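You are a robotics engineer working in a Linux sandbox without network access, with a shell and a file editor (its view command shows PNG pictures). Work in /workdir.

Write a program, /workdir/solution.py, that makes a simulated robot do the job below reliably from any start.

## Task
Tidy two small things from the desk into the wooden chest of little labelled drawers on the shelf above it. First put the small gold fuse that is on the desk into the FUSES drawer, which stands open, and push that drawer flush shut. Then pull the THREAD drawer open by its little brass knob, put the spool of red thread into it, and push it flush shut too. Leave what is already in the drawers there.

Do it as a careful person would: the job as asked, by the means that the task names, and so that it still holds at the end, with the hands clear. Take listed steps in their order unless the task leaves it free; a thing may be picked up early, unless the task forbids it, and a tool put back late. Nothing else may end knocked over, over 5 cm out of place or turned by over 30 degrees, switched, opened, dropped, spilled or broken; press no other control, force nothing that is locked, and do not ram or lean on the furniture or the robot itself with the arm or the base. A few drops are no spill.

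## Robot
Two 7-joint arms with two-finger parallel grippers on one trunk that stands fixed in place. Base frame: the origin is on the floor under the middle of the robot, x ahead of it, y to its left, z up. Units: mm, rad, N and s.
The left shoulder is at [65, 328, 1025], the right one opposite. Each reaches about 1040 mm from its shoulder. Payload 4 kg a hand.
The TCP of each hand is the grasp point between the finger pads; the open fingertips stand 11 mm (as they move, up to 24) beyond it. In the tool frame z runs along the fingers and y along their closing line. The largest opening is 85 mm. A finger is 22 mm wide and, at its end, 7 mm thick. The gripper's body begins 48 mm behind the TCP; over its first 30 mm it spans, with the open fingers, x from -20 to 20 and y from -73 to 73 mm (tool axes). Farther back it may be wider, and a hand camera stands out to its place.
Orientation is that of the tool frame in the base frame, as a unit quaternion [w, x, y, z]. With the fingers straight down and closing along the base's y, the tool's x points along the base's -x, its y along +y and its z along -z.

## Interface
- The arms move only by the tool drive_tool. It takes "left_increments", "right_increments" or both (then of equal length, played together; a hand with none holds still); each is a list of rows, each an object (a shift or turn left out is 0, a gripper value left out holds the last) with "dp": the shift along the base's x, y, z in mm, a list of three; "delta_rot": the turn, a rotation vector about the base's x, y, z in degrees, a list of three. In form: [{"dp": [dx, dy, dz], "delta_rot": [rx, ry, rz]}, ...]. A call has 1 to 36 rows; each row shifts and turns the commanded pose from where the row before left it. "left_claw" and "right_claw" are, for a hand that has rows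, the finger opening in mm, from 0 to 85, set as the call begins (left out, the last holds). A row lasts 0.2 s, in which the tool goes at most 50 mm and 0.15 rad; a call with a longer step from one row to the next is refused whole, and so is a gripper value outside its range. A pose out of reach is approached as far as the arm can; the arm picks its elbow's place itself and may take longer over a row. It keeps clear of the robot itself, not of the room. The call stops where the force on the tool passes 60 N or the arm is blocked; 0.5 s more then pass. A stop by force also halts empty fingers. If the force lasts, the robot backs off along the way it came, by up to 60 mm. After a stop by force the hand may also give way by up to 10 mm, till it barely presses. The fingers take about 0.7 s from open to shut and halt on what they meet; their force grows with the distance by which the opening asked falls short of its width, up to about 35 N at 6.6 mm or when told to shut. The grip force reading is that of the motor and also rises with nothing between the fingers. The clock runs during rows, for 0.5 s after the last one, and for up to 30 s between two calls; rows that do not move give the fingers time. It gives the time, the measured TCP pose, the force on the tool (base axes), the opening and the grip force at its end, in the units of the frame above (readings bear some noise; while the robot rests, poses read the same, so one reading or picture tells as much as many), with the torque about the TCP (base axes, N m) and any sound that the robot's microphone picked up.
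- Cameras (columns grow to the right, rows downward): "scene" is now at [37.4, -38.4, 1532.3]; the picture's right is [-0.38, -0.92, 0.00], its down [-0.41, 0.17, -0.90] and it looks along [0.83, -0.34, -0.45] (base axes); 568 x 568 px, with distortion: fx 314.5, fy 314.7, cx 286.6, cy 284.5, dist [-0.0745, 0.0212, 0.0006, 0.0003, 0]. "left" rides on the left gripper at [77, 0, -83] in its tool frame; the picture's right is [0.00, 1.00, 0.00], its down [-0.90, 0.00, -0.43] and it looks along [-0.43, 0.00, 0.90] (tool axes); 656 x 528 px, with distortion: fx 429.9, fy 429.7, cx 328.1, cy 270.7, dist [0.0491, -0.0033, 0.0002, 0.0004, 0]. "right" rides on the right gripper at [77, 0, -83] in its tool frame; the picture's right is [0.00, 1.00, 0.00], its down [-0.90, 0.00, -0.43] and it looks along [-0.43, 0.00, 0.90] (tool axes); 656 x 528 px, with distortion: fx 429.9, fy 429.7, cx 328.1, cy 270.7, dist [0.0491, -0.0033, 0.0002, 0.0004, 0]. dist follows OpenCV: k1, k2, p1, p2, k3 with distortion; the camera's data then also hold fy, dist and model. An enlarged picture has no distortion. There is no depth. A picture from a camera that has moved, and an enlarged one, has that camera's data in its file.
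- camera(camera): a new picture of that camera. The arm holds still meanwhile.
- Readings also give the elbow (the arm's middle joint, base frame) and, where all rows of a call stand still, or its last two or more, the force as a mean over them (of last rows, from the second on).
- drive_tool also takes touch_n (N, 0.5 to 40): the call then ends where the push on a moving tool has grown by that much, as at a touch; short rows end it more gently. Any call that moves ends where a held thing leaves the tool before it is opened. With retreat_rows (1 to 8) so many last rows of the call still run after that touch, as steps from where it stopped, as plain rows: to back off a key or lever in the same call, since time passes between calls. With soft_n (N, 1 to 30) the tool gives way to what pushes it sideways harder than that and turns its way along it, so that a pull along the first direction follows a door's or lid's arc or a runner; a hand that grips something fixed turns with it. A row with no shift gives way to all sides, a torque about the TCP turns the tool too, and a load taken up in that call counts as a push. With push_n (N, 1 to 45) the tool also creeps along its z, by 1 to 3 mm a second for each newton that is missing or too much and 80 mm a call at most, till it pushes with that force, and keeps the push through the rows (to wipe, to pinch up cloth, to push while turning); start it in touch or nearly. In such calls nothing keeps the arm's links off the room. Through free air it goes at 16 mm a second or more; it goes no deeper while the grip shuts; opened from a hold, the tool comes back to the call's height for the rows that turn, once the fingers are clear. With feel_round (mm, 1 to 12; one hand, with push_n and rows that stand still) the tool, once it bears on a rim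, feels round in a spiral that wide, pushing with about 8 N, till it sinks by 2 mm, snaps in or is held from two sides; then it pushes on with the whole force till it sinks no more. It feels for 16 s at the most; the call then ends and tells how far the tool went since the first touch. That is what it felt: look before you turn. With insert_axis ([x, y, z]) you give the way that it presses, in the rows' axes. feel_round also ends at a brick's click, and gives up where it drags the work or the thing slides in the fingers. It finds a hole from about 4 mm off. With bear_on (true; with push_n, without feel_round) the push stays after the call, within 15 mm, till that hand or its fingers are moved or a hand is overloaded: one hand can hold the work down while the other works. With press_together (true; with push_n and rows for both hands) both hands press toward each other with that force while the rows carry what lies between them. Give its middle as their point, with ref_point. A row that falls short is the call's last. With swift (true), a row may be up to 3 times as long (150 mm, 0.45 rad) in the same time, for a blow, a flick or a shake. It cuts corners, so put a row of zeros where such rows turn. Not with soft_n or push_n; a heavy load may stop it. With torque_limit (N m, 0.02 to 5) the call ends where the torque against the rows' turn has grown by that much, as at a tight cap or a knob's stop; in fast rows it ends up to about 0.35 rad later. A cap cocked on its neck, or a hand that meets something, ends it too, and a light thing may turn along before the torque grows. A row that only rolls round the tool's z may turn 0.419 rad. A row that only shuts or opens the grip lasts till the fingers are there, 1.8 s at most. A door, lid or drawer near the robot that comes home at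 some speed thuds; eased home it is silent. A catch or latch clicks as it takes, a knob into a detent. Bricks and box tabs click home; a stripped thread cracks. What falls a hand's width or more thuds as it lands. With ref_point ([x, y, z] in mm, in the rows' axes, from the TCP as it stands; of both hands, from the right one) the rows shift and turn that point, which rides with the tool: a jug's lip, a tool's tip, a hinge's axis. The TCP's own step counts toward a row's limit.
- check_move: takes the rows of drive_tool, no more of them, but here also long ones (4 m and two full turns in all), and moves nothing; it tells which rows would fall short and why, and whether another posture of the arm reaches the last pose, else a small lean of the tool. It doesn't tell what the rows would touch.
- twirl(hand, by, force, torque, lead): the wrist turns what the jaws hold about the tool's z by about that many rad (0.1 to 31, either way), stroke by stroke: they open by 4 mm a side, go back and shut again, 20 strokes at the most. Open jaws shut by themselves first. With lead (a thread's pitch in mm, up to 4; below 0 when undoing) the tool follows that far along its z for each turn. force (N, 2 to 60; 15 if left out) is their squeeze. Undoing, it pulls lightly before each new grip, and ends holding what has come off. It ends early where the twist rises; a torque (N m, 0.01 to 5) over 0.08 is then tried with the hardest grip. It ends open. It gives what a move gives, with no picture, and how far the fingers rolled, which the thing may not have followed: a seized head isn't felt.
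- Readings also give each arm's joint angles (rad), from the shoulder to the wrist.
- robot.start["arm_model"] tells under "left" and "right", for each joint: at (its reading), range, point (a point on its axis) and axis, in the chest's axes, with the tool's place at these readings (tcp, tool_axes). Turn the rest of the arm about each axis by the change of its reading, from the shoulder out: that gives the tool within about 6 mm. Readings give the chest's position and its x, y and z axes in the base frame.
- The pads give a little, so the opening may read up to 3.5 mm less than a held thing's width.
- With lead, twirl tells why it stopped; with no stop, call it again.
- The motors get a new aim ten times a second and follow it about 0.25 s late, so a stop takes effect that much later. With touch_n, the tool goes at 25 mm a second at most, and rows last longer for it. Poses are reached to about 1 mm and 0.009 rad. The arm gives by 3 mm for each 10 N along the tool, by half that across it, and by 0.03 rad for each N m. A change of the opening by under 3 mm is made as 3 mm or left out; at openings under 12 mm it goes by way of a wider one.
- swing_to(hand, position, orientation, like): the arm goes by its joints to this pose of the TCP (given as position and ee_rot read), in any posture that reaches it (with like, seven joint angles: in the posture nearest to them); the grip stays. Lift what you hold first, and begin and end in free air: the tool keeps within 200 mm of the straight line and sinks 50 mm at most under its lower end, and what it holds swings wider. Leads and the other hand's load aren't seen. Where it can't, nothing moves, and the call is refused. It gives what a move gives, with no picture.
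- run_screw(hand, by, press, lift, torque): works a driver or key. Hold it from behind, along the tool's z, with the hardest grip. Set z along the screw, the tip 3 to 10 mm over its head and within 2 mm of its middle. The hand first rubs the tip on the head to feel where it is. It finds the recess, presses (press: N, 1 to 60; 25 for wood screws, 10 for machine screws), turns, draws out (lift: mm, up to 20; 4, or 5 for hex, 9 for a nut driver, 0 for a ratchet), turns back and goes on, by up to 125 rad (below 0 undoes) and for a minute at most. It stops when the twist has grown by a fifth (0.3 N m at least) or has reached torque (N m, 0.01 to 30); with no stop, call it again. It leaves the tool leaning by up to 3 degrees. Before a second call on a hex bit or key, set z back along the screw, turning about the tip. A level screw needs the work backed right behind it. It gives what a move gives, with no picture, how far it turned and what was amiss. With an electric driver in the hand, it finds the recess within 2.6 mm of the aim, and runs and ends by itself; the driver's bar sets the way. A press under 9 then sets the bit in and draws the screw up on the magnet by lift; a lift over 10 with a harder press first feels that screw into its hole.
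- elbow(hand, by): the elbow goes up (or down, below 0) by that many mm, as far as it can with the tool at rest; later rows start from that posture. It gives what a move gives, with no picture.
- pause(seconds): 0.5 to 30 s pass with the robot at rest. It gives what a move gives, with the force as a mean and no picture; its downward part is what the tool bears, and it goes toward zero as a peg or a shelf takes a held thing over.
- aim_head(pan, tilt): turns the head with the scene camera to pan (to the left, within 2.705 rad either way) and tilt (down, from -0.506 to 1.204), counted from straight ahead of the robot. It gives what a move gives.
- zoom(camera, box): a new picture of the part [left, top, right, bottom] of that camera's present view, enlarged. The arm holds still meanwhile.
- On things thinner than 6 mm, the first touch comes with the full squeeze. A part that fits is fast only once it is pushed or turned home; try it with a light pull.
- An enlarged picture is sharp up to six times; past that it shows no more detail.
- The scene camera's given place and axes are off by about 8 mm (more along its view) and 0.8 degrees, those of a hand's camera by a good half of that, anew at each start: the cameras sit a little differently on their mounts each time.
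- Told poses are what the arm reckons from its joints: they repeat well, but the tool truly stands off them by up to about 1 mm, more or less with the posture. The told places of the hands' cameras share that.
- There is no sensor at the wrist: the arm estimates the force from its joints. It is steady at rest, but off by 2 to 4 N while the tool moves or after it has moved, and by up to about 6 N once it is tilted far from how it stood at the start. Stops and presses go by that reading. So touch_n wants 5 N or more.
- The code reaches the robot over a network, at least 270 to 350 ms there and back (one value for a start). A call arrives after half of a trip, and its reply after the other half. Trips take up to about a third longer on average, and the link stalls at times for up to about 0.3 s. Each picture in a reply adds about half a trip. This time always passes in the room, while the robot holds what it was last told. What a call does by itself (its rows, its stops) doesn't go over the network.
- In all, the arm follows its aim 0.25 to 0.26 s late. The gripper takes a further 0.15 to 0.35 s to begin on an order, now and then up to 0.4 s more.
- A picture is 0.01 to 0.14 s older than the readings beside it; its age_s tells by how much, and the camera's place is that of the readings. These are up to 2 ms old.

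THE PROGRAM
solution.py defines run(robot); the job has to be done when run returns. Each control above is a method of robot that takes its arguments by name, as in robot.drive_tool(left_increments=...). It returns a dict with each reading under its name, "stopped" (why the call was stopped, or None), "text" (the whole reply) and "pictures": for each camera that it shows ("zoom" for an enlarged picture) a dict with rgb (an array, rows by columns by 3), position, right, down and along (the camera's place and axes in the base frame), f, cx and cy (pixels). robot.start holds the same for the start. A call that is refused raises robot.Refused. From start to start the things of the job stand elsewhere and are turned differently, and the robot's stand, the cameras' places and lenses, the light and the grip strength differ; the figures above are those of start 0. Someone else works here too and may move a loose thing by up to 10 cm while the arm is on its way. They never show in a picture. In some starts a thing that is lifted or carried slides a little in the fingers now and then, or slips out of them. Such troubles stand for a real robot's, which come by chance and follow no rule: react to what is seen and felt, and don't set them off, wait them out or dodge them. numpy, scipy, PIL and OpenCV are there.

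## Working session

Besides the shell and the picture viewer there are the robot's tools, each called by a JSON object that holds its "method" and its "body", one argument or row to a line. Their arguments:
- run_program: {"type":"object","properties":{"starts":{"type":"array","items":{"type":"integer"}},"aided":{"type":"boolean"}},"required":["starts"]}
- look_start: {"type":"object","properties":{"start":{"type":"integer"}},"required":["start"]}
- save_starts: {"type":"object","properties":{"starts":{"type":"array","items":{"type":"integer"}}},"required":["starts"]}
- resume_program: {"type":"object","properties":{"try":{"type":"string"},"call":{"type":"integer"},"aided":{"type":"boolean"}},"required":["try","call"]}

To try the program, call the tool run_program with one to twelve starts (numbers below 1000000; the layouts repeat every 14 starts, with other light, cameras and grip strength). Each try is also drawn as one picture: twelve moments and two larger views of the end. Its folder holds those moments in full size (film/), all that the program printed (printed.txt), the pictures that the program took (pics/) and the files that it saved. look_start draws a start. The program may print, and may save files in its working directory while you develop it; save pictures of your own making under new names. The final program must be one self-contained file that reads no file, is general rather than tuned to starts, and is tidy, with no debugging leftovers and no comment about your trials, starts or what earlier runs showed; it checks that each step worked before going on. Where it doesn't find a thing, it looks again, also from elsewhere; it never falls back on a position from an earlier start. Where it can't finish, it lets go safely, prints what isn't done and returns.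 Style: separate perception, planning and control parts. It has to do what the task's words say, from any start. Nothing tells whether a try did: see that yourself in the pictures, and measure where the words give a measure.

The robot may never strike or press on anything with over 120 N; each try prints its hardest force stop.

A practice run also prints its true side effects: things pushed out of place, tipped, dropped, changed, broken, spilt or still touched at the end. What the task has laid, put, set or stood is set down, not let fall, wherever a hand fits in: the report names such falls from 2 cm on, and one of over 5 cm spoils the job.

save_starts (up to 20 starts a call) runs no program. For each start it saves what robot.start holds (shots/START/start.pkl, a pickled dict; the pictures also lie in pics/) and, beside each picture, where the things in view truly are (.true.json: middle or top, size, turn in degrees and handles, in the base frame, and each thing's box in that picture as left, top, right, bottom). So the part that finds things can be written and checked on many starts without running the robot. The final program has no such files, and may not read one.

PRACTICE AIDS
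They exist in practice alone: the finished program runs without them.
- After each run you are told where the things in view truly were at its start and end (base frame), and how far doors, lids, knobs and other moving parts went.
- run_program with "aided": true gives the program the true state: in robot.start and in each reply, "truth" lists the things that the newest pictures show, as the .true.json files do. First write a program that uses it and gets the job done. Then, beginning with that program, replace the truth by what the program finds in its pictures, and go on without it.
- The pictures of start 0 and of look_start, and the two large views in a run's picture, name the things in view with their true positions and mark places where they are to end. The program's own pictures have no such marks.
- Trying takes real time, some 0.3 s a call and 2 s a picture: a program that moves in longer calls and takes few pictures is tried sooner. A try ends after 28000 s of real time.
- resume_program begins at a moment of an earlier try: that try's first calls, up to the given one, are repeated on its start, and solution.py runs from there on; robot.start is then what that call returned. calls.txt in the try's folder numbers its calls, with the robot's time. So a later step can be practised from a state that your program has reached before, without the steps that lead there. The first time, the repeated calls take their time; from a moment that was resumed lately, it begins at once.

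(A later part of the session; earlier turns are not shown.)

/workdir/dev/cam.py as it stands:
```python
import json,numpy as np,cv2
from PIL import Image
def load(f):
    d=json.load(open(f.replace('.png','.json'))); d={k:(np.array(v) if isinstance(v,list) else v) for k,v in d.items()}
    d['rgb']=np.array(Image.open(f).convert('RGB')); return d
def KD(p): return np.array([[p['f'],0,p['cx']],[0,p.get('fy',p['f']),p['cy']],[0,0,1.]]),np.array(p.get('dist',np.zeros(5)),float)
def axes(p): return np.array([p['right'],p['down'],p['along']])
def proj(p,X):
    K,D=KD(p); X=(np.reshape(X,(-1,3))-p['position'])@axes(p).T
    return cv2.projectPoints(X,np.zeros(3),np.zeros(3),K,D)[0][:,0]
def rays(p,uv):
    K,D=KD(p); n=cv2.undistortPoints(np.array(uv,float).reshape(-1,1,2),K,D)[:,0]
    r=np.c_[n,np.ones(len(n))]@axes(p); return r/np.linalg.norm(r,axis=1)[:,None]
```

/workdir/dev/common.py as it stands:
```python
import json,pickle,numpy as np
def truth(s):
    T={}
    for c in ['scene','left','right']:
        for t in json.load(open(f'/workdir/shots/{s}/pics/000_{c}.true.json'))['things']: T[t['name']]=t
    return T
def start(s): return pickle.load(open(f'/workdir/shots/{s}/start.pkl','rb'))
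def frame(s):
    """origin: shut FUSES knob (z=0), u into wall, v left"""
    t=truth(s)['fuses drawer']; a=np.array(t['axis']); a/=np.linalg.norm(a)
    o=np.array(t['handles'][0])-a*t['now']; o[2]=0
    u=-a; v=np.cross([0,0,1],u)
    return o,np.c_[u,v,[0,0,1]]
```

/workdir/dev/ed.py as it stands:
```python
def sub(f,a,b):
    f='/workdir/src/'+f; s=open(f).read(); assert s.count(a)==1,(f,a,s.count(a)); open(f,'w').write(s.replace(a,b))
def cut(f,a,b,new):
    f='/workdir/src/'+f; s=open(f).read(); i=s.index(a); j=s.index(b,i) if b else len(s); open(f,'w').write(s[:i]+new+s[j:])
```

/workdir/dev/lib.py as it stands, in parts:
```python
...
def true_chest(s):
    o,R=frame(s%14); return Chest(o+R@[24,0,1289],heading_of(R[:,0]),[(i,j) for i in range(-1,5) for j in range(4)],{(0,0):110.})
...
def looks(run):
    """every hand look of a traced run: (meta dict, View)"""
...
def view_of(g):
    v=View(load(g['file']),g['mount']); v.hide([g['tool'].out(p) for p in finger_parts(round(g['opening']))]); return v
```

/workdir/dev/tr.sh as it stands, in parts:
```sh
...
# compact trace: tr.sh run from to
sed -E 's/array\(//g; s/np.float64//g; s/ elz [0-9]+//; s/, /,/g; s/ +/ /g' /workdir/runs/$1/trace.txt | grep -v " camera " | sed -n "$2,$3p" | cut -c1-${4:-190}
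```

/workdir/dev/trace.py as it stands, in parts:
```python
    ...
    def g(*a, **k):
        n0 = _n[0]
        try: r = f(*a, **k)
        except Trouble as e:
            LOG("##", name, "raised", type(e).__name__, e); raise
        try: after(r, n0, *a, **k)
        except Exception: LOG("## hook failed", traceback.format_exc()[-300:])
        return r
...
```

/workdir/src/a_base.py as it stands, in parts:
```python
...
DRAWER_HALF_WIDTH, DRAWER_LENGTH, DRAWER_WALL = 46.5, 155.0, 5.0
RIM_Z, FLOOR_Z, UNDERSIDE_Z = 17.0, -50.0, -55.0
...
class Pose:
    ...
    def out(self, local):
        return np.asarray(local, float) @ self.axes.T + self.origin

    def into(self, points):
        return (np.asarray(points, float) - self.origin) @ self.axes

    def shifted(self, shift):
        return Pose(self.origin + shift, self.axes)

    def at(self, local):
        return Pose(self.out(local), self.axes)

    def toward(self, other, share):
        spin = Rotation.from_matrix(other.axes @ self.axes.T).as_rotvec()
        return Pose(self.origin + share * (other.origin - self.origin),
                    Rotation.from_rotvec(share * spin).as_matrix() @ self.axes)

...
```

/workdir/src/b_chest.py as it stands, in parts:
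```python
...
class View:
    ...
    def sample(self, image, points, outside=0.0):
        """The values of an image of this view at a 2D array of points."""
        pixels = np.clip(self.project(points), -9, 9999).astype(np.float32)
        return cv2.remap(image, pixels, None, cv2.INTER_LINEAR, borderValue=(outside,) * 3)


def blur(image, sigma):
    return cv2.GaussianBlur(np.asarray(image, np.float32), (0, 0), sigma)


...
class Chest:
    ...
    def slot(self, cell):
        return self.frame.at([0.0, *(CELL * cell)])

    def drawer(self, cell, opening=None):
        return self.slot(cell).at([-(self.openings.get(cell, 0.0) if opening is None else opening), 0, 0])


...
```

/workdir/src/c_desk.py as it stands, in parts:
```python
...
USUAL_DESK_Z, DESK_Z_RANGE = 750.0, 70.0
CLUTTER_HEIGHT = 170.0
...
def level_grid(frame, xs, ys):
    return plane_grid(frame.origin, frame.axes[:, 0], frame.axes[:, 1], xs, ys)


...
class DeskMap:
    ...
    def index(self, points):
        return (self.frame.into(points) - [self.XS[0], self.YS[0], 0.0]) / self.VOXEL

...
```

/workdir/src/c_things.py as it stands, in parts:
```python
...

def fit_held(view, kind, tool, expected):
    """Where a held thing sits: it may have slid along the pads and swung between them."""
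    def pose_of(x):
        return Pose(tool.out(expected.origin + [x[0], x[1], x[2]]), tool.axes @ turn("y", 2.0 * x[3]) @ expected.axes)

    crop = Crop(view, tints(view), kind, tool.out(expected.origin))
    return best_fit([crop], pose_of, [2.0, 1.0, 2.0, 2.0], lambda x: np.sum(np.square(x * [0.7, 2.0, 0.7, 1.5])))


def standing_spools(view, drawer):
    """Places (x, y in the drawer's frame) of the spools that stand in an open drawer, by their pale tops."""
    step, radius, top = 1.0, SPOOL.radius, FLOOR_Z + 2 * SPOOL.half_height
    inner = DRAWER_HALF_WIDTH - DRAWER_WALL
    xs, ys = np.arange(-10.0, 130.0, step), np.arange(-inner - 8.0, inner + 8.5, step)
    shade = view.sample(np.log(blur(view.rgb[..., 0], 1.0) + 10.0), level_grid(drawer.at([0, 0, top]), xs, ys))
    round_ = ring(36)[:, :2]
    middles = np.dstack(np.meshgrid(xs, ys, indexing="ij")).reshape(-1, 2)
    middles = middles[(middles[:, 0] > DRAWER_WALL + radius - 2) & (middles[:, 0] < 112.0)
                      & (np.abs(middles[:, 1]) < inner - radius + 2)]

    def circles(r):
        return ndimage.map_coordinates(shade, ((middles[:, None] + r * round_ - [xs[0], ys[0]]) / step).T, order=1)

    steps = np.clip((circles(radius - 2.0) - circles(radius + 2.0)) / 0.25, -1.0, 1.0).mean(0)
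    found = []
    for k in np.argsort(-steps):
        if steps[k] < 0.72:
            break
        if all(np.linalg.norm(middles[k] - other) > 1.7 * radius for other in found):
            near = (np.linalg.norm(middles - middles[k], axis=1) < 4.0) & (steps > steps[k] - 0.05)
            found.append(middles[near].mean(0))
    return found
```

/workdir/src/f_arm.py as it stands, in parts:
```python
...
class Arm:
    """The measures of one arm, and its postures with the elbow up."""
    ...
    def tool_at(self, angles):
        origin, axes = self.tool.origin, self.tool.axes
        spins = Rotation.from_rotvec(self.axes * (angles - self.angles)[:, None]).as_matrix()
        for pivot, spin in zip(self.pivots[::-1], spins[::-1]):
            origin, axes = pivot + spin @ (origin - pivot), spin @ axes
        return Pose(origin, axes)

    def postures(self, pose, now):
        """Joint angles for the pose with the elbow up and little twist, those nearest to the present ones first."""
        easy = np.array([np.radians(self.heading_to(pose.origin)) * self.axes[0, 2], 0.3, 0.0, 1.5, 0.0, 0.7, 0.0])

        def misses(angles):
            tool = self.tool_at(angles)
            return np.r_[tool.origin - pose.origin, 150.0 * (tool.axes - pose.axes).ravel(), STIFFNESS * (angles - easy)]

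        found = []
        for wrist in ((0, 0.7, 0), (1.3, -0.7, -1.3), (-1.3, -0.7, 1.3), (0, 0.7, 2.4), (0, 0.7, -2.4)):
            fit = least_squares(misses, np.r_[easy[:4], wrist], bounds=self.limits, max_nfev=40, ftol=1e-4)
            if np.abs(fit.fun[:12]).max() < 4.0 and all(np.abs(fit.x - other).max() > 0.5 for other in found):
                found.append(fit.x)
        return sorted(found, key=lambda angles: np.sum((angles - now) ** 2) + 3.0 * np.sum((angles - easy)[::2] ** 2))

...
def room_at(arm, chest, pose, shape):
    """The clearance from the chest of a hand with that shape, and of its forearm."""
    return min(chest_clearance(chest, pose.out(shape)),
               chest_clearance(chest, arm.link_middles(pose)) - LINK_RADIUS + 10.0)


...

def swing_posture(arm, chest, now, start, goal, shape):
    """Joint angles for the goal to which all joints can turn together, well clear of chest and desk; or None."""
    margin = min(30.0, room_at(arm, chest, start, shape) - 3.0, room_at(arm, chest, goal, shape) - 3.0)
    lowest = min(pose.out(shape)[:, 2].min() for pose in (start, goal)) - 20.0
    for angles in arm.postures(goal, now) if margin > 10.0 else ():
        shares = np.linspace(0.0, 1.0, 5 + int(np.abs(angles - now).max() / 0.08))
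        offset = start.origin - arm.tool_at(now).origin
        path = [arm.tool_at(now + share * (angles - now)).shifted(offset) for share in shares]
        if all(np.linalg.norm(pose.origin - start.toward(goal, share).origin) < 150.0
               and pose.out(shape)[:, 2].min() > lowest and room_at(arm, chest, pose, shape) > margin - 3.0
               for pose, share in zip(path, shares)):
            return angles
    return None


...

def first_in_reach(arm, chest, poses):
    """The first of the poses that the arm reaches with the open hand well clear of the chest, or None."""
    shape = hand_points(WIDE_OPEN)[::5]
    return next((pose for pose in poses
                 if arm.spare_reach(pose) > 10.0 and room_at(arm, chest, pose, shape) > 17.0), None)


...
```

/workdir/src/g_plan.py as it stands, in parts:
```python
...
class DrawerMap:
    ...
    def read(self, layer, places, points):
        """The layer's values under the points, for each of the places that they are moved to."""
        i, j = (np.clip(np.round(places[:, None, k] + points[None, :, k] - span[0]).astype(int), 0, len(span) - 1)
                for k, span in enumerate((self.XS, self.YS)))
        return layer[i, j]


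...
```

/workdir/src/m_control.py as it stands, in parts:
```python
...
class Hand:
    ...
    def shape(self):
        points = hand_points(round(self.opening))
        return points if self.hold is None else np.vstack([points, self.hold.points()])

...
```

{"method": "run_program", "body": {
  "starts": [8,9,16],
  "aided": true
}}

```text
start 8: the program ran to its end; ended at 438 s after 176 calls; force stops 0; side effects: none; picture: runs/012_start8/film.png
truly, at the start (base frame, mm): plug fuse middle [872.0, 242.0, 774.0], turned 72.0 degrees; fuses drawer middle [894.0, 44.0, 1261.0], slid to 110.0 (shut 0.0, open 115.0); thread drawer middle [1004.0, -61.0, 1261.0], slid to 0.0 (shut 0.0, open 115.0); thread spool middle [558.0, 60.0, 782.0], turned -124.0 degrees; brooch middle [580.0, -240.0, 766.0], turned -90.0 degrees; rechargeable battery middle [580.0, -463.0, 766.0], turned -90.0 degrees; pill cup middle [600.0, 470.0, 780.0], turned -90.0 degrees
truly, at the end (base frame, mm): plug fuse middle [979.0, 26.0, 1253.0], turned 6.0 degrees; fuses drawer inside top [1006.0, 44.0, 1239.0], turned -90.0 degrees; fuses drawer middle [1004.0, 44.0, 1261.0], slid to -0.0 (shut 0.0, open 115.0); thread drawer middle [1004.0, -61.0, 1261.0], slid to -0.0 (shut 0.0, open 115.0); rechargeable battery middle [580.0, -463.0, 766.0], turned -90.0 degrees; pill cup middle [600.0, 470.0, 780.0], turned -90.0 degrees; rechargeable battery middle [580.0, -508.0, 766.0], turned -90.0 degrees; brooch middle [580.0, -240.0, 766.0], turned -90.0 degrees; rechargeable battery middle [580.0, -553.0, 766.0], turned -90.0 degrees; left hearing aid middle [596.0, 201.0, 765.0], turned -90.0 degrees; Thursday evening lid middle [701.0, -400.0, 784.0],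 turned to -0.0 degrees (shut 0.0, open 125.0); Wednesday evening lid middle [701.0, -374.0, 784.0], turned to -0.0 degrees (shut 0.0, open 125.0); Friday evening lid middle [701.0, -426.0, 784.0], turned to -0.0 degrees (shut 0.0, open 125.0); Tuesday evening lid middle [701.0, -348.0, 784.0], turned to -0.0 degrees (shut 0.0, open 125.0); Saturday evening lid middle [701.0, -452.0, 784.0], turned to -0.0 degrees (shut 0.0, open 125.0); Monday evening lid middle [701.0, -322.0, 784.0], turned to -0.0 degrees (shut 0.0, open 125.0)
truly, parts that move: fuses drawer slides from 0 (shut) to 115 (open) mm: 110 at the start, -0 to 110.4 on the way, -0 at the end; thread drawer slides from 0 (shut) to 115 (open) mm: 0 at the start, 0 to 107.7 on the way, -0 at the end; Thursday evening lid turns from 0 (shut) to 125 (open) degrees: -0 at the start, -0 to -0 on the way, -0 at the end; Wednesday evening lid turns from 0 (shut) to 125 (open) degrees: -0 at the start, -0 to -0 on the way, -0 at the end; Friday evening lid turns from 0 (shut) to 125 (open) degrees: -0 at the start, -0 to -0 on the way, -0 at the end; Tuesday evening lid turns from 0 (shut) to 125 (open) degrees: -0 at the start, -0 to -0 on the way, -0 at the end; Saturday evening lid turns from 0 (shut) to 125 (open) degrees: -0 at the start, -0 to -0 on the way, -0 at the end; Monday evening lid turns from 0 (shut) to 125 (open) degrees: -0 at the start, -0 to -0 on the way, -0 at the end

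start 9: the program ran to its end; ended at 408 s after 153 calls; force stops 0; side effects: none; picture: runs/012_start9/film.png
truly, at the start (base frame, mm): plug fuse middle [641.0, 100.0, 774.0], turned -98.0 degrees; fuses drawer middle [894.0, 44.0, 1261.0], slid to 110.0 (shut 0.0, open 115.0); thread drawer middle [1004.0, -61.0, 1261.0], slid to 0.0 (shut 0.0, open 115.0); thread spool middle [611.0, 17.0, 782.0], turned 112.0 degrees; brooch middle [580.0, -240.0, 766.0], turned -90.0 degrees; rechargeable battery middle [580.0, -463.0, 766.0], turned -90.0 degrees; pill cup middle [600.0, 470.0, 780.0], turned -90.0 degrees
truly, at the end (base frame, mm): plug fuse middle [972.0, 33.0, 1253.0], turned -107.0 degrees; fuses drawer middle [1004.0, 44.0, 1261.0], slid to -0.0 (shut 0.0, open 115.0); thread drawer middle [1004.0, -61.0, 1261.0], slid to -0.0 (shut 0.0, open 115.0); rechargeable battery middle [580.0, -463.0, 766.0], turned -90.0 degrees; pill cup middle [600.0, 470.0, 780.0], turned -90.0 degrees; rechargeable battery middle [580.0, -508.0, 766.0], turned -90.0 degrees; brooch middle [580.0, -240.0, 766.0], turned -90.0 degrees; rechargeable battery middle [580.0, -553.0, 766.0], turned -90.0 degrees; left hearing aid middle [596.0, 201.0, 765.0], turned -90.0 degrees; Thursday evening lid middle [701.0, -400.0, 784.0], turned to -0.0 degrees (shut 0.0, open 125.0); Wednesday evening lid middle [701.0, -374.0, 784.0], turned to -0.0 degrees (shut 0.0, open 125.0); Friday evening lid middle [701.0, -426.0, 784.0], turned to -0.0 degrees (shut 0.0, open 125.0); Tuesday evening lid middle [701.0, -348.0, 784.0], turned to -0.0 degrees (shut 0.0, open 125.0); Saturday evening lid middle [701.0, -452.0, 784.0], turned to -0.0 degrees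 (shut 0.0, open 125.0); Monday evening lid middle [701.0, -322.0, 784.0], turned to -0.0 degrees (shut 0.0, open 125.0); Sunday evening lid middle [701.0, -478.0, 784.0], turned to -0.0 degrees (shut 0.0, open 125.0)
truly, parts that move: fuses drawer slides from 0 (shut) to 115 (open) mm: 110 at the start, -0 to 111 on the way, -0 at the end; thread drawer slides from 0 (shut) to 115 (open) mm: 0 at the start, 0 to 109.7 on the way, -0 at the end; Thursday evening lid turns from 0 (shut) to 125 (open) degrees: -0 at the start, -0 to -0 on the way, -0 at the end; Wednesday evening lid turns from 0 (shut) to 125 (open) degrees: -0 at the start, -0 to -0 on the way, -0 at the end; Friday evening lid turns from 0 (shut) to 125 (open) degrees: -0 at the start, -0 to -0 on the way, -0 at the end; Tuesday evening lid turns from 0 (shut) to 125 (open) degrees: -0 at the start, -0 to -0 on the way, -0 at the end; Saturday evening lid turns from 0 (shut) to 125 (open) degrees: -0 at the start, -0 to -0 on the way, -0 at the end; Monday evening lid turns from 0 (shut) to 125 (open) degrees: -0 at the start, -0 to -0 on the way, -0 at the end

start 16: the program ran to its end; ended at 482 s after 192 calls; force stops 0; side effects: none; picture: runs/012_start16/film.png
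truly, at the start (base frame, mm): plug fuse middle [652.0, -239.0, 774.0], turned 13.0 degrees; fuses drawer middle [663.0, -672.0, 1261.0], slid to 110.0 (shut 0.0, open 115.0); thread spool middle [602.0, -600.0, 782.0], turned -162.0 degrees; right hearing aid middle [507.0, -406.0, 765.0], turned -135.0 degrees; left hearing aid middle [563.0, -350.0, 765.0], turned -135.0 degrees; reading glasses middle [339.0, -552.0, 769.0], turned -135.0 degrees
truly, at the end (base frame, mm): fuses drawer middle [741.0, -749.0, 1261.0], slid to -0.0 (shut 0.0, open 115.0); thread drawer middle [667.0, -824.0, 1261.0], slid to -0.0 (shut 0.0, open 115.0); right hearing aid middle [507.0, -406.0, 765.0], turned -135.0 degrees; reading glasses middle [339.0, -552.0, 769.0], turned -135.0 degrees; left hearing aid middle [563.0, -350.0, 765.0], turned -135.0 degrees; hearing aid dryer dry key middle [621.0, -529.0, 791.0], slid to -0.0 (shut 0.0, open 4.0); hearing aid dryer lid middle [689.0, -562.0, 821.0], turned to -0.0 degrees (shut 0.0, open 105.0); brooch middle [240.0, -651.0, 766.0], turned -135.0 degrees
truly, parts that move: fuses drawer slides from 0 (shut) to 115 (open) mm: 110 at the start, -0 to 110.1 on the way, -0 at the end; hearing aid dryer lid turns from 0 (shut) to 105 (open) degrees: -0 at the start, -0 to -0 on the way, -0 at the end; thread drawer slides from 0 (shut) to 115 (open) mm: 0 at the start, 0 to 107.6 on the way, -0 at the end; magnets drawer slides from 0 (shut) to 115 (open) mm: 0 at the start, 0 to 0 on the way, 0 at the end; chalk drawer slides from 0 (shut) to 115 (open) mm: 0 at the start, 0 to 0 on the way, 0 at the end; rings drawer slides from 0 (shut) to 115 (open) mm: 0 at the start, 0 to 0 on the way, 0 at the end; spares drawer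 slides from 0 (shut) to 115 (open) mm: 0 at the start, 0 to 0 on the way, 0 at the end; beads drawer slides from 0 (shut) to 115 (open) mm: 0 at the start, 0 to 0 on the way, 0 at the end
```

```bash
cd /workdir && cat > dev/sum.sh <<'E'
#!/bin/bash
# key lines of traces
for r in "$@"; do echo "== $r: $(grep -c ' swing ' /workdir/runs/$r/trace.txt) swings, max twist $(grep -oE ' q \[[^]]*\]' /workdir/runs/$r/trace.txt | tr -d 'q[],' | awk '{for(i=1;i<=7;i+=2){v=$i<0?-$i:$i; if(v>m[i])m[i]=v}} END{print m[1],m[3],m[5],m[7]}')"
grep -E "^## ($PAT|grip|release|inside|held|hook|.*raised)|REFUSED|check_move" /workdir/runs/$r/trace.txt | sed -E 's/^## //; s/array\(//g; s/np.float64//g; s/, /,/g; s/ +/ /g' | cut -c1-150; grep -oE "heard.{0,60}" /workdir/runs/$r/trace.txt; done
E
chmod +x dev/sum.sh; PAT=zzz dev/sum.sh 012_start8 012_start9 012_start16; grep -B3 -A2 heard runs/011_start17/trace.txt | cut -c1-330
```

```text
== 012_start8: 55 swings, max twist 1.4 1.4 2.7 2.9
inside FUSES [('thread',[147.0,-93.0,-28.0],0),('thread',[202.0,-117.0,-28.0],0)]
49 check_move left hand would fall short: row 1 (row 1: joint 7 at its end (1 is at the shoulder); short by 45.0 mm and 0.244 rad; another posture of 
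51 check_move left hand would fall short: row 1 (row 1: joint 7 at its end (1 is at the shoulder); short by 28.0 mm and 0.262 rad; another posture of 
grip fuse head 30 pitch 61 / 21.0 op 29 clear -4.2 cost 153 True
held off [0.7 0.1 0.2] tilt 1 op 22.1
held off [0.7 0.2 0.6] tilt 36 op 21.6
held off [ 0.5 -0.6 0.1] tilt 36 op 21.6
release fuse at [40.8 -4.4 2.7] fall 33.1 pitch 24 yaw -24
inside FUSES [('plug f',[51.0,-18.0,-36.0],0),('thread',[147.0,-93.0,-28.0],0),('thread',[202.0,-117.0,-28.0],0)]
inside THREAD [('plug f',[160.0,86.0,-37.0],0),('thread',[38.0,11.0,-29.0],0),('thread',[93.0,-13.0,-29.0],0)]
grip spool head 38 pitch 23 / 15.0 op 46 clear 13.3 cost 12 True
held off [ 299. -109.8 288.8] tilt 0 op 30.0
held off [178. 7.4 -82.9] tilt 0 op 30.0
held off [ 37. 5.9 -37.4] tilt 0 op 30.0
release spool at [ 56. -18.9 8.6] fall 36.0 pitch 21 yaw 12
inside THREAD [('thread',[54.0,-14.0,-29.0],0),('thread',[38.0,12.0,-29.0],0),('thread',[93.0,-13.0,-29.0],0)]
== 012_start9: 44 swings, max twist 1.4 1.7 2.9 3.1
inside FUSES [('thread',[147.0,-94.0,-28.0],0),('thread',[202.0,-118.0,-28.0],0)]
grip fuse head -21 pitch 29 / 21.0 op 37 clear 13.7 cost 3 True
held off [ 0.2 -0.2 -1.3] tilt 1 op 21.6
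held off [ 0.6 -0.8 -1. ] tilt 7 op 21.6
held off [-0.1 -0.5 -0.1] tilt 8 op 21.6
release fuse at [38.9 -9.4 5.3] fall 39.4 pitch 21 yaw -30
inside FUSES [('plug f',[43.0,-12.0,-36.0],0),('thread',[147.0,-94.0,-28.0],0),('thread',[202.0,-118.0,-28.0],0)]
inside THREAD [('plug f',[154.0,93.0,-36.0],0),('thread',[37.0,11.0,-28.0],0),('thread',[92.0,-13.0,-28.0],0)]
grip spool head -4 pitch 23 / 15.0 op 46 clear 13.3 cost 14 True
held off [243.9 -65.6 288.2] tilt 0 op 28.8
held off [177. 8. -81.8] tilt 0 op 28.4
held off [ 37.8 6.9 -36.8] tilt 0 op 28.4
release spool at [ 53.7 -19.5 8.9] fall 36.4 pitch 21 yaw 18
inside THREAD [('thread',[57.0,-13.0,-28.0],0),('thread',[37.0,11.0,-28.0],0),('thread',[92.0,-13.0,-28.0],0)]
heard: thud
== 012_start16: 60 swings, max twist 2 2.6 3 3.1
inside FUSES [('thread',[147.0,-92.0,-28.0],0),('thread',[203.0,-116.0,-28.0],0)]
grip fuse head 54 pitch 45 / 45.0 op 37 clear 44.8 cost 0 True
held off [0.2 0.7 1.5] tilt 1 op 21.6
held off [0.3 0.6 0.6] tilt 3 op 21.6
held off [-0.4 0.3 1.1] tilt 3 op 21.6
release fuse at [ 57.9 -5.5 -12.9] fall 22.4 pitch 42 yaw 11
inside FUSES [('plug f',[54.0,-8.0,-36.0],0),('thread',[147.0,-92.0,-28.0],0),('thread',[203.0,-116.0,-28.0],0)]
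inside THREAD [('plug f',[162.0,97.0,-36.0],0),('thread',[38.0,12.0,-28.0],0),('thread',[93.0,-12.0,-28.0],0)]
grip spool head 30 pitch 27 / 27.0 op 46 clear 14.1 cost 0 True
held off [ -8.4 -167.6 289.7] tilt 0 op 29.1
held off [ 131.7 -119.4 -80.2] tilt 0 op 29.1
held off [ 33.4 -21.8 -34. ] tilt 0 op 29.1
release spool at [ 53.7 -19.7 6.2] fall 34.1 pitch 27 yaw 54
inside THREAD [('thread',[53.0,-19.0,-28.0],0),('thread',[38.0,12.0,-28.0],0),('thread',[93.0,-12.0,-28.0],0)]
heard: thud
127 drive r 1  t 304.2 [240.3, -756.6, 1262.2] F [0.0, 1.1, -0.1] op 0.0 q [0.9, -0.5, 1.0, 2.2, -1.3, -1.7, 1.2] elz 1392  
128 drive r 1  t 305.3 [238.4, -756.7, 1260.4] F [0.3, 0.0, 0.0] op 0.0 q [0.9, -0.5, 1.0, 2.2, -1.3, -1.7, 1.2] elz 1392  
129 drive r 22 {'touch_n': 12.0} t 310.5 [238.8, -862.5, 1261.1] F [0.2, 6.0, 1.5] op 0.0 q [1.0, -0.6, 1.3, 2.1, -1.0, -1.5, 1.3] elz 1366  
130 drive r 35 {'touch_n': 12.0} t 318.0 [239.1, -873.5, 1260.9] F [-1.3, 4.2, 0.4] op 0.0 q [1.0, -0.7, 1.3, 2.1, -1.0, -1.5, 1.3] elz 1363 stopped in row 33 (right hand): the force on the tool changed by as much as was asked; the commanded pose now lies on the row's line, as far along as the tool got  heard: thud
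131 drive r 2  t 319.3 [238.6, -829.8, 1260.5] F [0.0, -0.1, 2.1] op 0.0 q [1.0, -0.6, 1.2, 2.1, -1.1, -1.5, 1.3] elz 1376  
132 drive r 1 {'right_claw': 85.0} t 321.3 [238.8, -829.7, 1260.5] F [-0.2, 0.2, 2.3] op 85.3 q [1.0, -0.6, 1.2, 2.1, -1.1, -1.5, 1.3] elz 1376  
```

```bash
cd /workdir && for r in 012_start16 012_start9; do echo $r; awk '/ q \[/{match($0,/ q \[[^]]*\]/); q=substr($0,RSTART+4,RLENGTH-5); n=split(q,a,","); m=0; for(i=1;i<=7;i+=2){v=a[i]<0?-a[i]:a[i]; if(v>m)m=v}; if((m>2.3&&p<=2.3)||/heard/){print prev; print $0; print "--"}; p=m; prev=$0}' runs/$r/trace.txt | sed -E 's/ elz [0-9]+//; s/, /,/g; s/ +/ /g; s/stopped in row ([0-9]+).*got/stop \1/; s/ t [0-9.]+//' | cut -c1-150; done
```

```text
012_start16
22 swing r 0 [548.6,-651.4,1396.5] F [-0.4,-1.8,0.4] op 85.3 q [-1.0,0.0,-0.0,1.7,-1.7,0.8,1.1] dq 1.11 off 0.07 dt 4.6
24 swing r 0 [532.8,-590.5,1383.1] F [-0.8,-4.1,0.3] op 85.3 q [-0.2,-0.2,0.2,1.7,-2.7,-0.3,2.7] dq 1.72 off 0.10 dt 7.2
--
35 swing r 0 [254.9,-843.4,978.4] F [-0.7,-2.4,-0.8] op 85.3 q [-1.4,0.4,0.1,2.1,-1.8,0.6,2.3] dq 2.21 off 0.01 dt 8.8
38 drive r 4 [355.2,-798.6,976.9] F [-1.2,-0.9,-0.7] op 85.3 q [-0.4,0.3,0.6,2.2,-2.7,0.2,2.5] 
--
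48 swing r 0 [685.9,-511.8,976.7] F [-0.1,-0.2,-0.4] op 85.3 q [-0.2,0.5,-0.1,1.6,-2.2,-0.6,1.8] dq 0.75 off 0.05 dt 3.6
50 swing r 0 [599.3,-588.1,976.5] F [1.0,-1.1,0.0] op 85.3 q [-0.7,0.4,-0.3,1.9,-2.6,-0.2,2.7] dq 1.05 off 0.21 dt 4.1
--
54 swing r 0 [791.0,-267.2,987.3] F [-1.2,-1.6,0.9] op 85.3 q [0.3,0.8,-0.0,1.3,-2.1,-0.8,1.6] dq 0.64 off 0.02 dt 3.5
56 swing r 0 [893.2,-328.1,976.6] F [-1.5,-1.7,-0.3] op 85.3 q [0.1,1.0,-0.2,0.6,-2.4,-1.0,2.2] dq 0.64 off 0.10 dt 3.3
--
68 swing r 0 [140.1,-783.8,977.5] F [-0.3,-2.1,0.8] op 85.3 q [-1.6,0.2,0.1,2.2,2.0,-0.6,-1.3] dq 2.02 off 0.09 dt 7.3
70 swing r 0 [384.1,-408.7,1147.3] F [-1.3,-0.6,1.1] op 85.3 q [-0.7,-0.6,-0.2,2.2,2.6,-0.6,-2.6] dq 1.37 off 0.10 dt 7.0
--
110 drive r 22 {'touch_n': 12.0} [642.1,-650.2,1261.6] F [-1.7,0.0,-1.0] op 0.0 q [-0.3,0.2,-0.1,1.8,2.1,0.6,-2.3] 
111 drive r 34 {'touch_n': 12.0} [648.2,-658.4,1260.0] F [-2.6,-0.3,-1.7] op 0.0 q [-0.4,0.3,-0.1,1.8,2.1,0.6,-2.3] stop 33 heard: thud
--
142 swing r 0 [396.7,-774.5,968.6] F [0.3,-2.6,-1.6] op 85.3 q [-1.4,0.7,0.0,1.6,-1.2,1.3,2.3] dq 0.65 off 0.01 dt 3.4
145 drive r 18 [704.4,-350.1,968.4] F [-1.1,-2.6,-1.9] op 85.3 q [0.7,1.2,1.0,0.9,-3.0,-1.3,1.5] 
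--
174 drive r 1 {'right_claw': 85.0} [447.0,-651.3,1366.1] F [-0.5,-1.7,0.8] op 85.3 q [-1.1,0.2,0.2,1.2,2.0,-1.6,-1.8] 
175 swing r 0 [485.6,-671.9,1351.5] F [1.0,-1.0,-0.5] op 85.3 q [-0.9,0.0,0.1,1.3,2.4,-1.1,-2.3] dq 0.49 off 0.07 dt 2.6
--
189 drive r 5 [508.7,-685.9,1383.7] F [0.7,-1.9,-2.6] op 85.3 q [0.7,0.6,2.3,1.7,1.6,-1.0,-2.1] 
192 drive r 15 [390.3,-390.2,1088.9] F [0.2,-1.2,-0.3] op 85.3 q [1.2,0.7,2.6,2.3,2.1,-1.5,-1.6] 
--
012_start9
10 swing l 0 [750.0,193.2,1412.9] F [-1.0,0.5,0.2] op 85.2 q [0.0,0.3,0.1,1.3,1.7,-0.6,-1.1] dq 1.25 off 0.05 dt 5.6
12 swing l 0 [771.0,193.4,1455.2] F [-1.9,0.8,-1.0] op 85.2 q [0.1,0.4,0.1,0.8,2.5,-0.8,-2.5] dq 1.45 off 0.07 dt 5.7
--
68 drive l 22 {'touch_n': 12.0} [863.8,45.2,1261.7] F [-4.5,1.3,0.0] op 0.0 q [1.0,0.8,1.1,1.1,-0.2,0.1,-0.5] 
69 drive l 34 {'touch_n': 12.0} [873.9,45.3,1261.8] F [-5.4,1.9,-0.9] op 0.0 q [1.0,0.9,1.1,1.1,-0.2,0.1,-0.5] stop 31 heard: thud
--
71 drive l 1 {'left_claw': 85.0} [829.6,45.2,1260.8] F [0.2,2.1,-1.1] op 85.2 q [1.1,0.8,1.2,1.2,-0.2,0.1,-0.5] 
72 swing l 0 [799.5,79.0,1384.0] F [-1.0,2.7,0.7] op 85.2 q [0.3,0.4,-0.2,1.0,-2.6,-0.4,2.6] dq 3.23 off 0.15 dt 10.2
--
81 swing r 0 [755.2,-31.6,1410.0] F [-3.7,0.9,-1.8] op 85.2 q [0.3,0.4,0.1,1.2,1.9,-0.4,-1.3] dq 1.39 off 0.05 dt 5.8
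83 swing r 0 [776.9,-29.6,1452.0] F [-2.2,0.8,-0.3] op 85.2 q [0.4,0.5,0.2,0.6,2.7,-0.8,-2.8] dq 1.55 off 0.09 dt 6.1
--
122 drive r 13 [593.7,17.8,996.3] F [-2.5,0.5,-2.2] op 28.8 q [1.0,0.6,-0.0,1.8,-1.4,-0.9,0.7] 
124 swing r 0 [715.6,-86.6,1365.6] F [-2.0,-0.2,-1.2] op 28.4 q [0.3,0.2,-0.2,1.2,-2.9,-0.5,2.9] dq 2.23 off 0.11 dt 8.9
--
```

```bash
cd /workdir/dev && python3 - <<'E'
from ed import *
f='f_arm.py'
cut(f,'    def postures(','        easy = np','''    def postures(self, pose):
        """Joint angles for the pose with the elbow up, the least twisted first."""
''')
sub(f,'''key=lambda angles: np.sum((angles - now) ** 2) + 3.0 * np.sum((angles - easy)[::2] ** 2))''','''key=lambda angles: np.sum((angles - easy)[::2] ** 4))''')
cut(f,'def swing_posture','def first_in_reach','''def swing_is_clear(arm, chest, start, goal, shape):
    """Whether all joints can turn together between two (pose, joint angles), well clear of chest and desk."""
    (first, now), (last, angles) = start, goal
    margin = min(30.0, room_at(arm, chest, first, shape) - 3.0, room_at(arm, chest, last, shape) - 3.0)
    lowest = min(pose.out(shape)[:, 2].min() for pose in (first, last))
    lowest -= np.clip(lowest - USUAL_DESK_Z - CLUTTER_HEIGHT - 20.0, 20.0, 42.0)
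    shares = np.linspace(0.0, 1.0, 5 + int(np.abs(angles - now).max() / 0.08))
    offset = first.origin - arm.tool_at(now).origin
    path = (arm.tool_at(now + share * (angles - now)).shifted(offset) for share in shares)
    return margin > 10.0 and all(np.linalg.norm(pose.origin - first.toward(last, share).origin) < 160.0
                                 and pose.out(shape)[:, 2].min() > lowest
                                 and room_at(arm, chest, pose, shape) > margin - 3.0
                                 for pose, share in zip(path, shares))


def plan_swings(arm, chest, now, start, goal, shape):
    """The fewest (pose, joint angles) along the straight way by which to swing to the goal's best posture; or None."""
    poses = [start.toward(goal, share) for share in (0.0, 0.25, 0.5, 0.75)] + [goal]

    @lru_cache(None)
    def postures(k):
        return arm.postures(poses[k]) if k else [now]

    @lru_cache(None)
    def way_to(k, choice):
        stop = poses[k], postures(k)[choice]
        for before in range(k):
            for other, angles in enumerate(postures(before)):
                if swing_is_clear(arm, chest, (poses[before], angles), stop, shape[::5]):
                    way = way_to(before, other) if before else []
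                    if way is not None:
                        return way + [stop]
        return None

    return next(filter(None, (way_to(4, choice) for choice in range(len(postures(4))))), None)


''')
f='c_things.py'
s=open('/workdir/src/'+f).read()
i=s.index('def fit_held');j=s.index('def standing_spools')
open('/workdir/src/'+f,'w').write(s[:i]+s[j:].rstrip('\n')+'''


def changed_area(before, after, drawer, opening):
    """How much (square mm) of what two views from one place show through a drawer's mouth has changed."""
    inner = DRAWER_HALF_WIDTH - DRAWER_WALL - 3.0
    mouth = level_grid(drawer.at([0, 0, RIM_Z]), np.arange(DRAWER_WALL + 3.0, opening - 3.0), np.arange(-inner, inner))
    old, new = (view.sample(np.log(blur(view.rgb, 1.5) + 15.0), mouth) for view in (before, after))
    kernel = np.ones((5, 5), np.uint8)
    new -= np.median(new - old, axis=(0, 1))
    change = np.maximum(new - cv2.dilate(old, kernel), cv2.erode(old, kernel) - new).max(-1)
    return int(ndimage.binary_opening(change > 0.15).sum())


''')
E
python3 -c "
from lib import *
for r in ['010_start14','010_start21','011_start17','012_start8','012_start9','012_start16']:
    G=[g for g in looks(r) if 'look_inside' in g['by']]; out=[]
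    for a,b,w in ((G[0],G[1],'FUSES'),(G[2],G[3],'THREAD')):
        c=a['chest'];cell=a['cells'][w]; out.append((changed_area(view_of(a),view_of(b),c.drawer(cell),c.openings[cell]), round(np.degrees(np.arcsin(-a['tool'].axes[2,2])))))
    print(r,out)
"
```

```text
010_start14 [(524, 36), (963, 36)]
010_start21 [(499, 36), (927, 36)]
011_start17 [(534, 36), (1104, 36)]
012_start8 [(468, 30), (776, 30)]
012_start9 [(464, 30), (966, 30)]
012_start16 [(547, 36), (941, 36)]
```

```bash
cd /workdir/dev && python3 -c "
from lib import *
st=common.start(0);arms=[Arm(st,h) for h in('left','right')]
for s in range(14):
    c=true_chest(s);T=common.truth(s);f=c.frame
    print(s,'base',f.into([0,0,0])[:2].round(),'hd',round(-c.heading),[ (n[:4],f.into(T[n]['centre'])[:2].round().tolist(),[round(np.linalg.norm((a.shoulder-T[n]['centre'])[:2])) for a in arms]) for n in('plug fuse','thread spool') if n in T],[round(np.linalg.norm((a.shoulder-c.slot((-1,0)).origin)[:2])) for a in arms])
"; grep -rhoE ".{0,120}(left the|leaves|slipped|no longer).{0,120}" ../runs/00[56]*/printed.txt | head -3
```

```text
0 base [-978. -294.] hd 45 [('plug', [-406.0, 83.0], [764, 635]), ('thre', [-256.0, 44.0], [911, 687])] [1168, 795]
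1 base [-929. -244.] hd 0 [('plug', [-381.0, 303.0], [530, 999]), ('thre', [-288.0, -23.0], [586, 796])] [884, 982]
2 base [-978.    6.] hd 45 [('plug', [-348.0, 298.0], [816, 594]), ('thre', [-128.0, 7.0], [1072, 602])] [1227, 705]
3 base [-928. -344.] hd 90 [('plug', [-421.0, 347.0], [1044, 651])] [1268, 625]
4 base [-929. -244.] hd 0 [('plug', [-354.0, 250.0], [536, 967]), ('thre', [-257.0, 45.0], [608, 866])] [884, 982]
5 base [-978. -194.] hd 45 [('plug', [-198.0, 4.0], [970, 633]), ('thre', [-307.0, 8.0], [861, 553])] [1179, 753]
6 base [-979.  -94.] hd 45 [('plug', [-280.0, 294.0], [892, 712]), ('thre', [-299.0, -63.0], [901, 457])] [1200, 723]
7 base [-929.  -44.] hd 45 [('plug', [-355.0, 323.0], [765, 627]), ('thre', [-85.0, -37.0], [1065, 599])] [1165, 663]
8 base [-929.  -44.] hd 0 [('plug', [-57.0, 198.0], [811, 988]), ('thre', [-371.0, 16.0], [561, 627])] [947, 904]
9 base [-929.  -44.] hd 0 [('plug', [-288.0, 56.0], [619, 718]), ('thre', [-318.0, -27.0], [628, 646])] [947, 904]
10 base [-929.   56.] hd 0 [('plug', [-258.0, 93.0], [672, 708]), ('thre', [-272.0, -39.0], [728, 636])] [993, 880]
11 base [-929.  156.] hd 0 [('plug', [-243.0, 288.0], [651, 773]), ('thre', [-257.0, 50.0], [746, 646])] [1046, 867]
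12 base [-929. -244.] hd 0 [('plug', [-235.0, 185.0], [637, 984]), ('thre', [-218.0, 38.0], [648, 888])] [884, 982]
13 base [-929. -244.] hd 0 [('plug', [-160.0, 218.0], [717, 1058]), ('thre', [-215.0, 71.0], [649, 914])] [884, 982]
line 123.2 stopped in row 5 (right hand): the held thing left the tool; the commanded pose is now the measured one [605.0, 12.4, 873.1] q [0.086, 0.798, -0.738, 1.854, 1.944, 0.463, -1.
```

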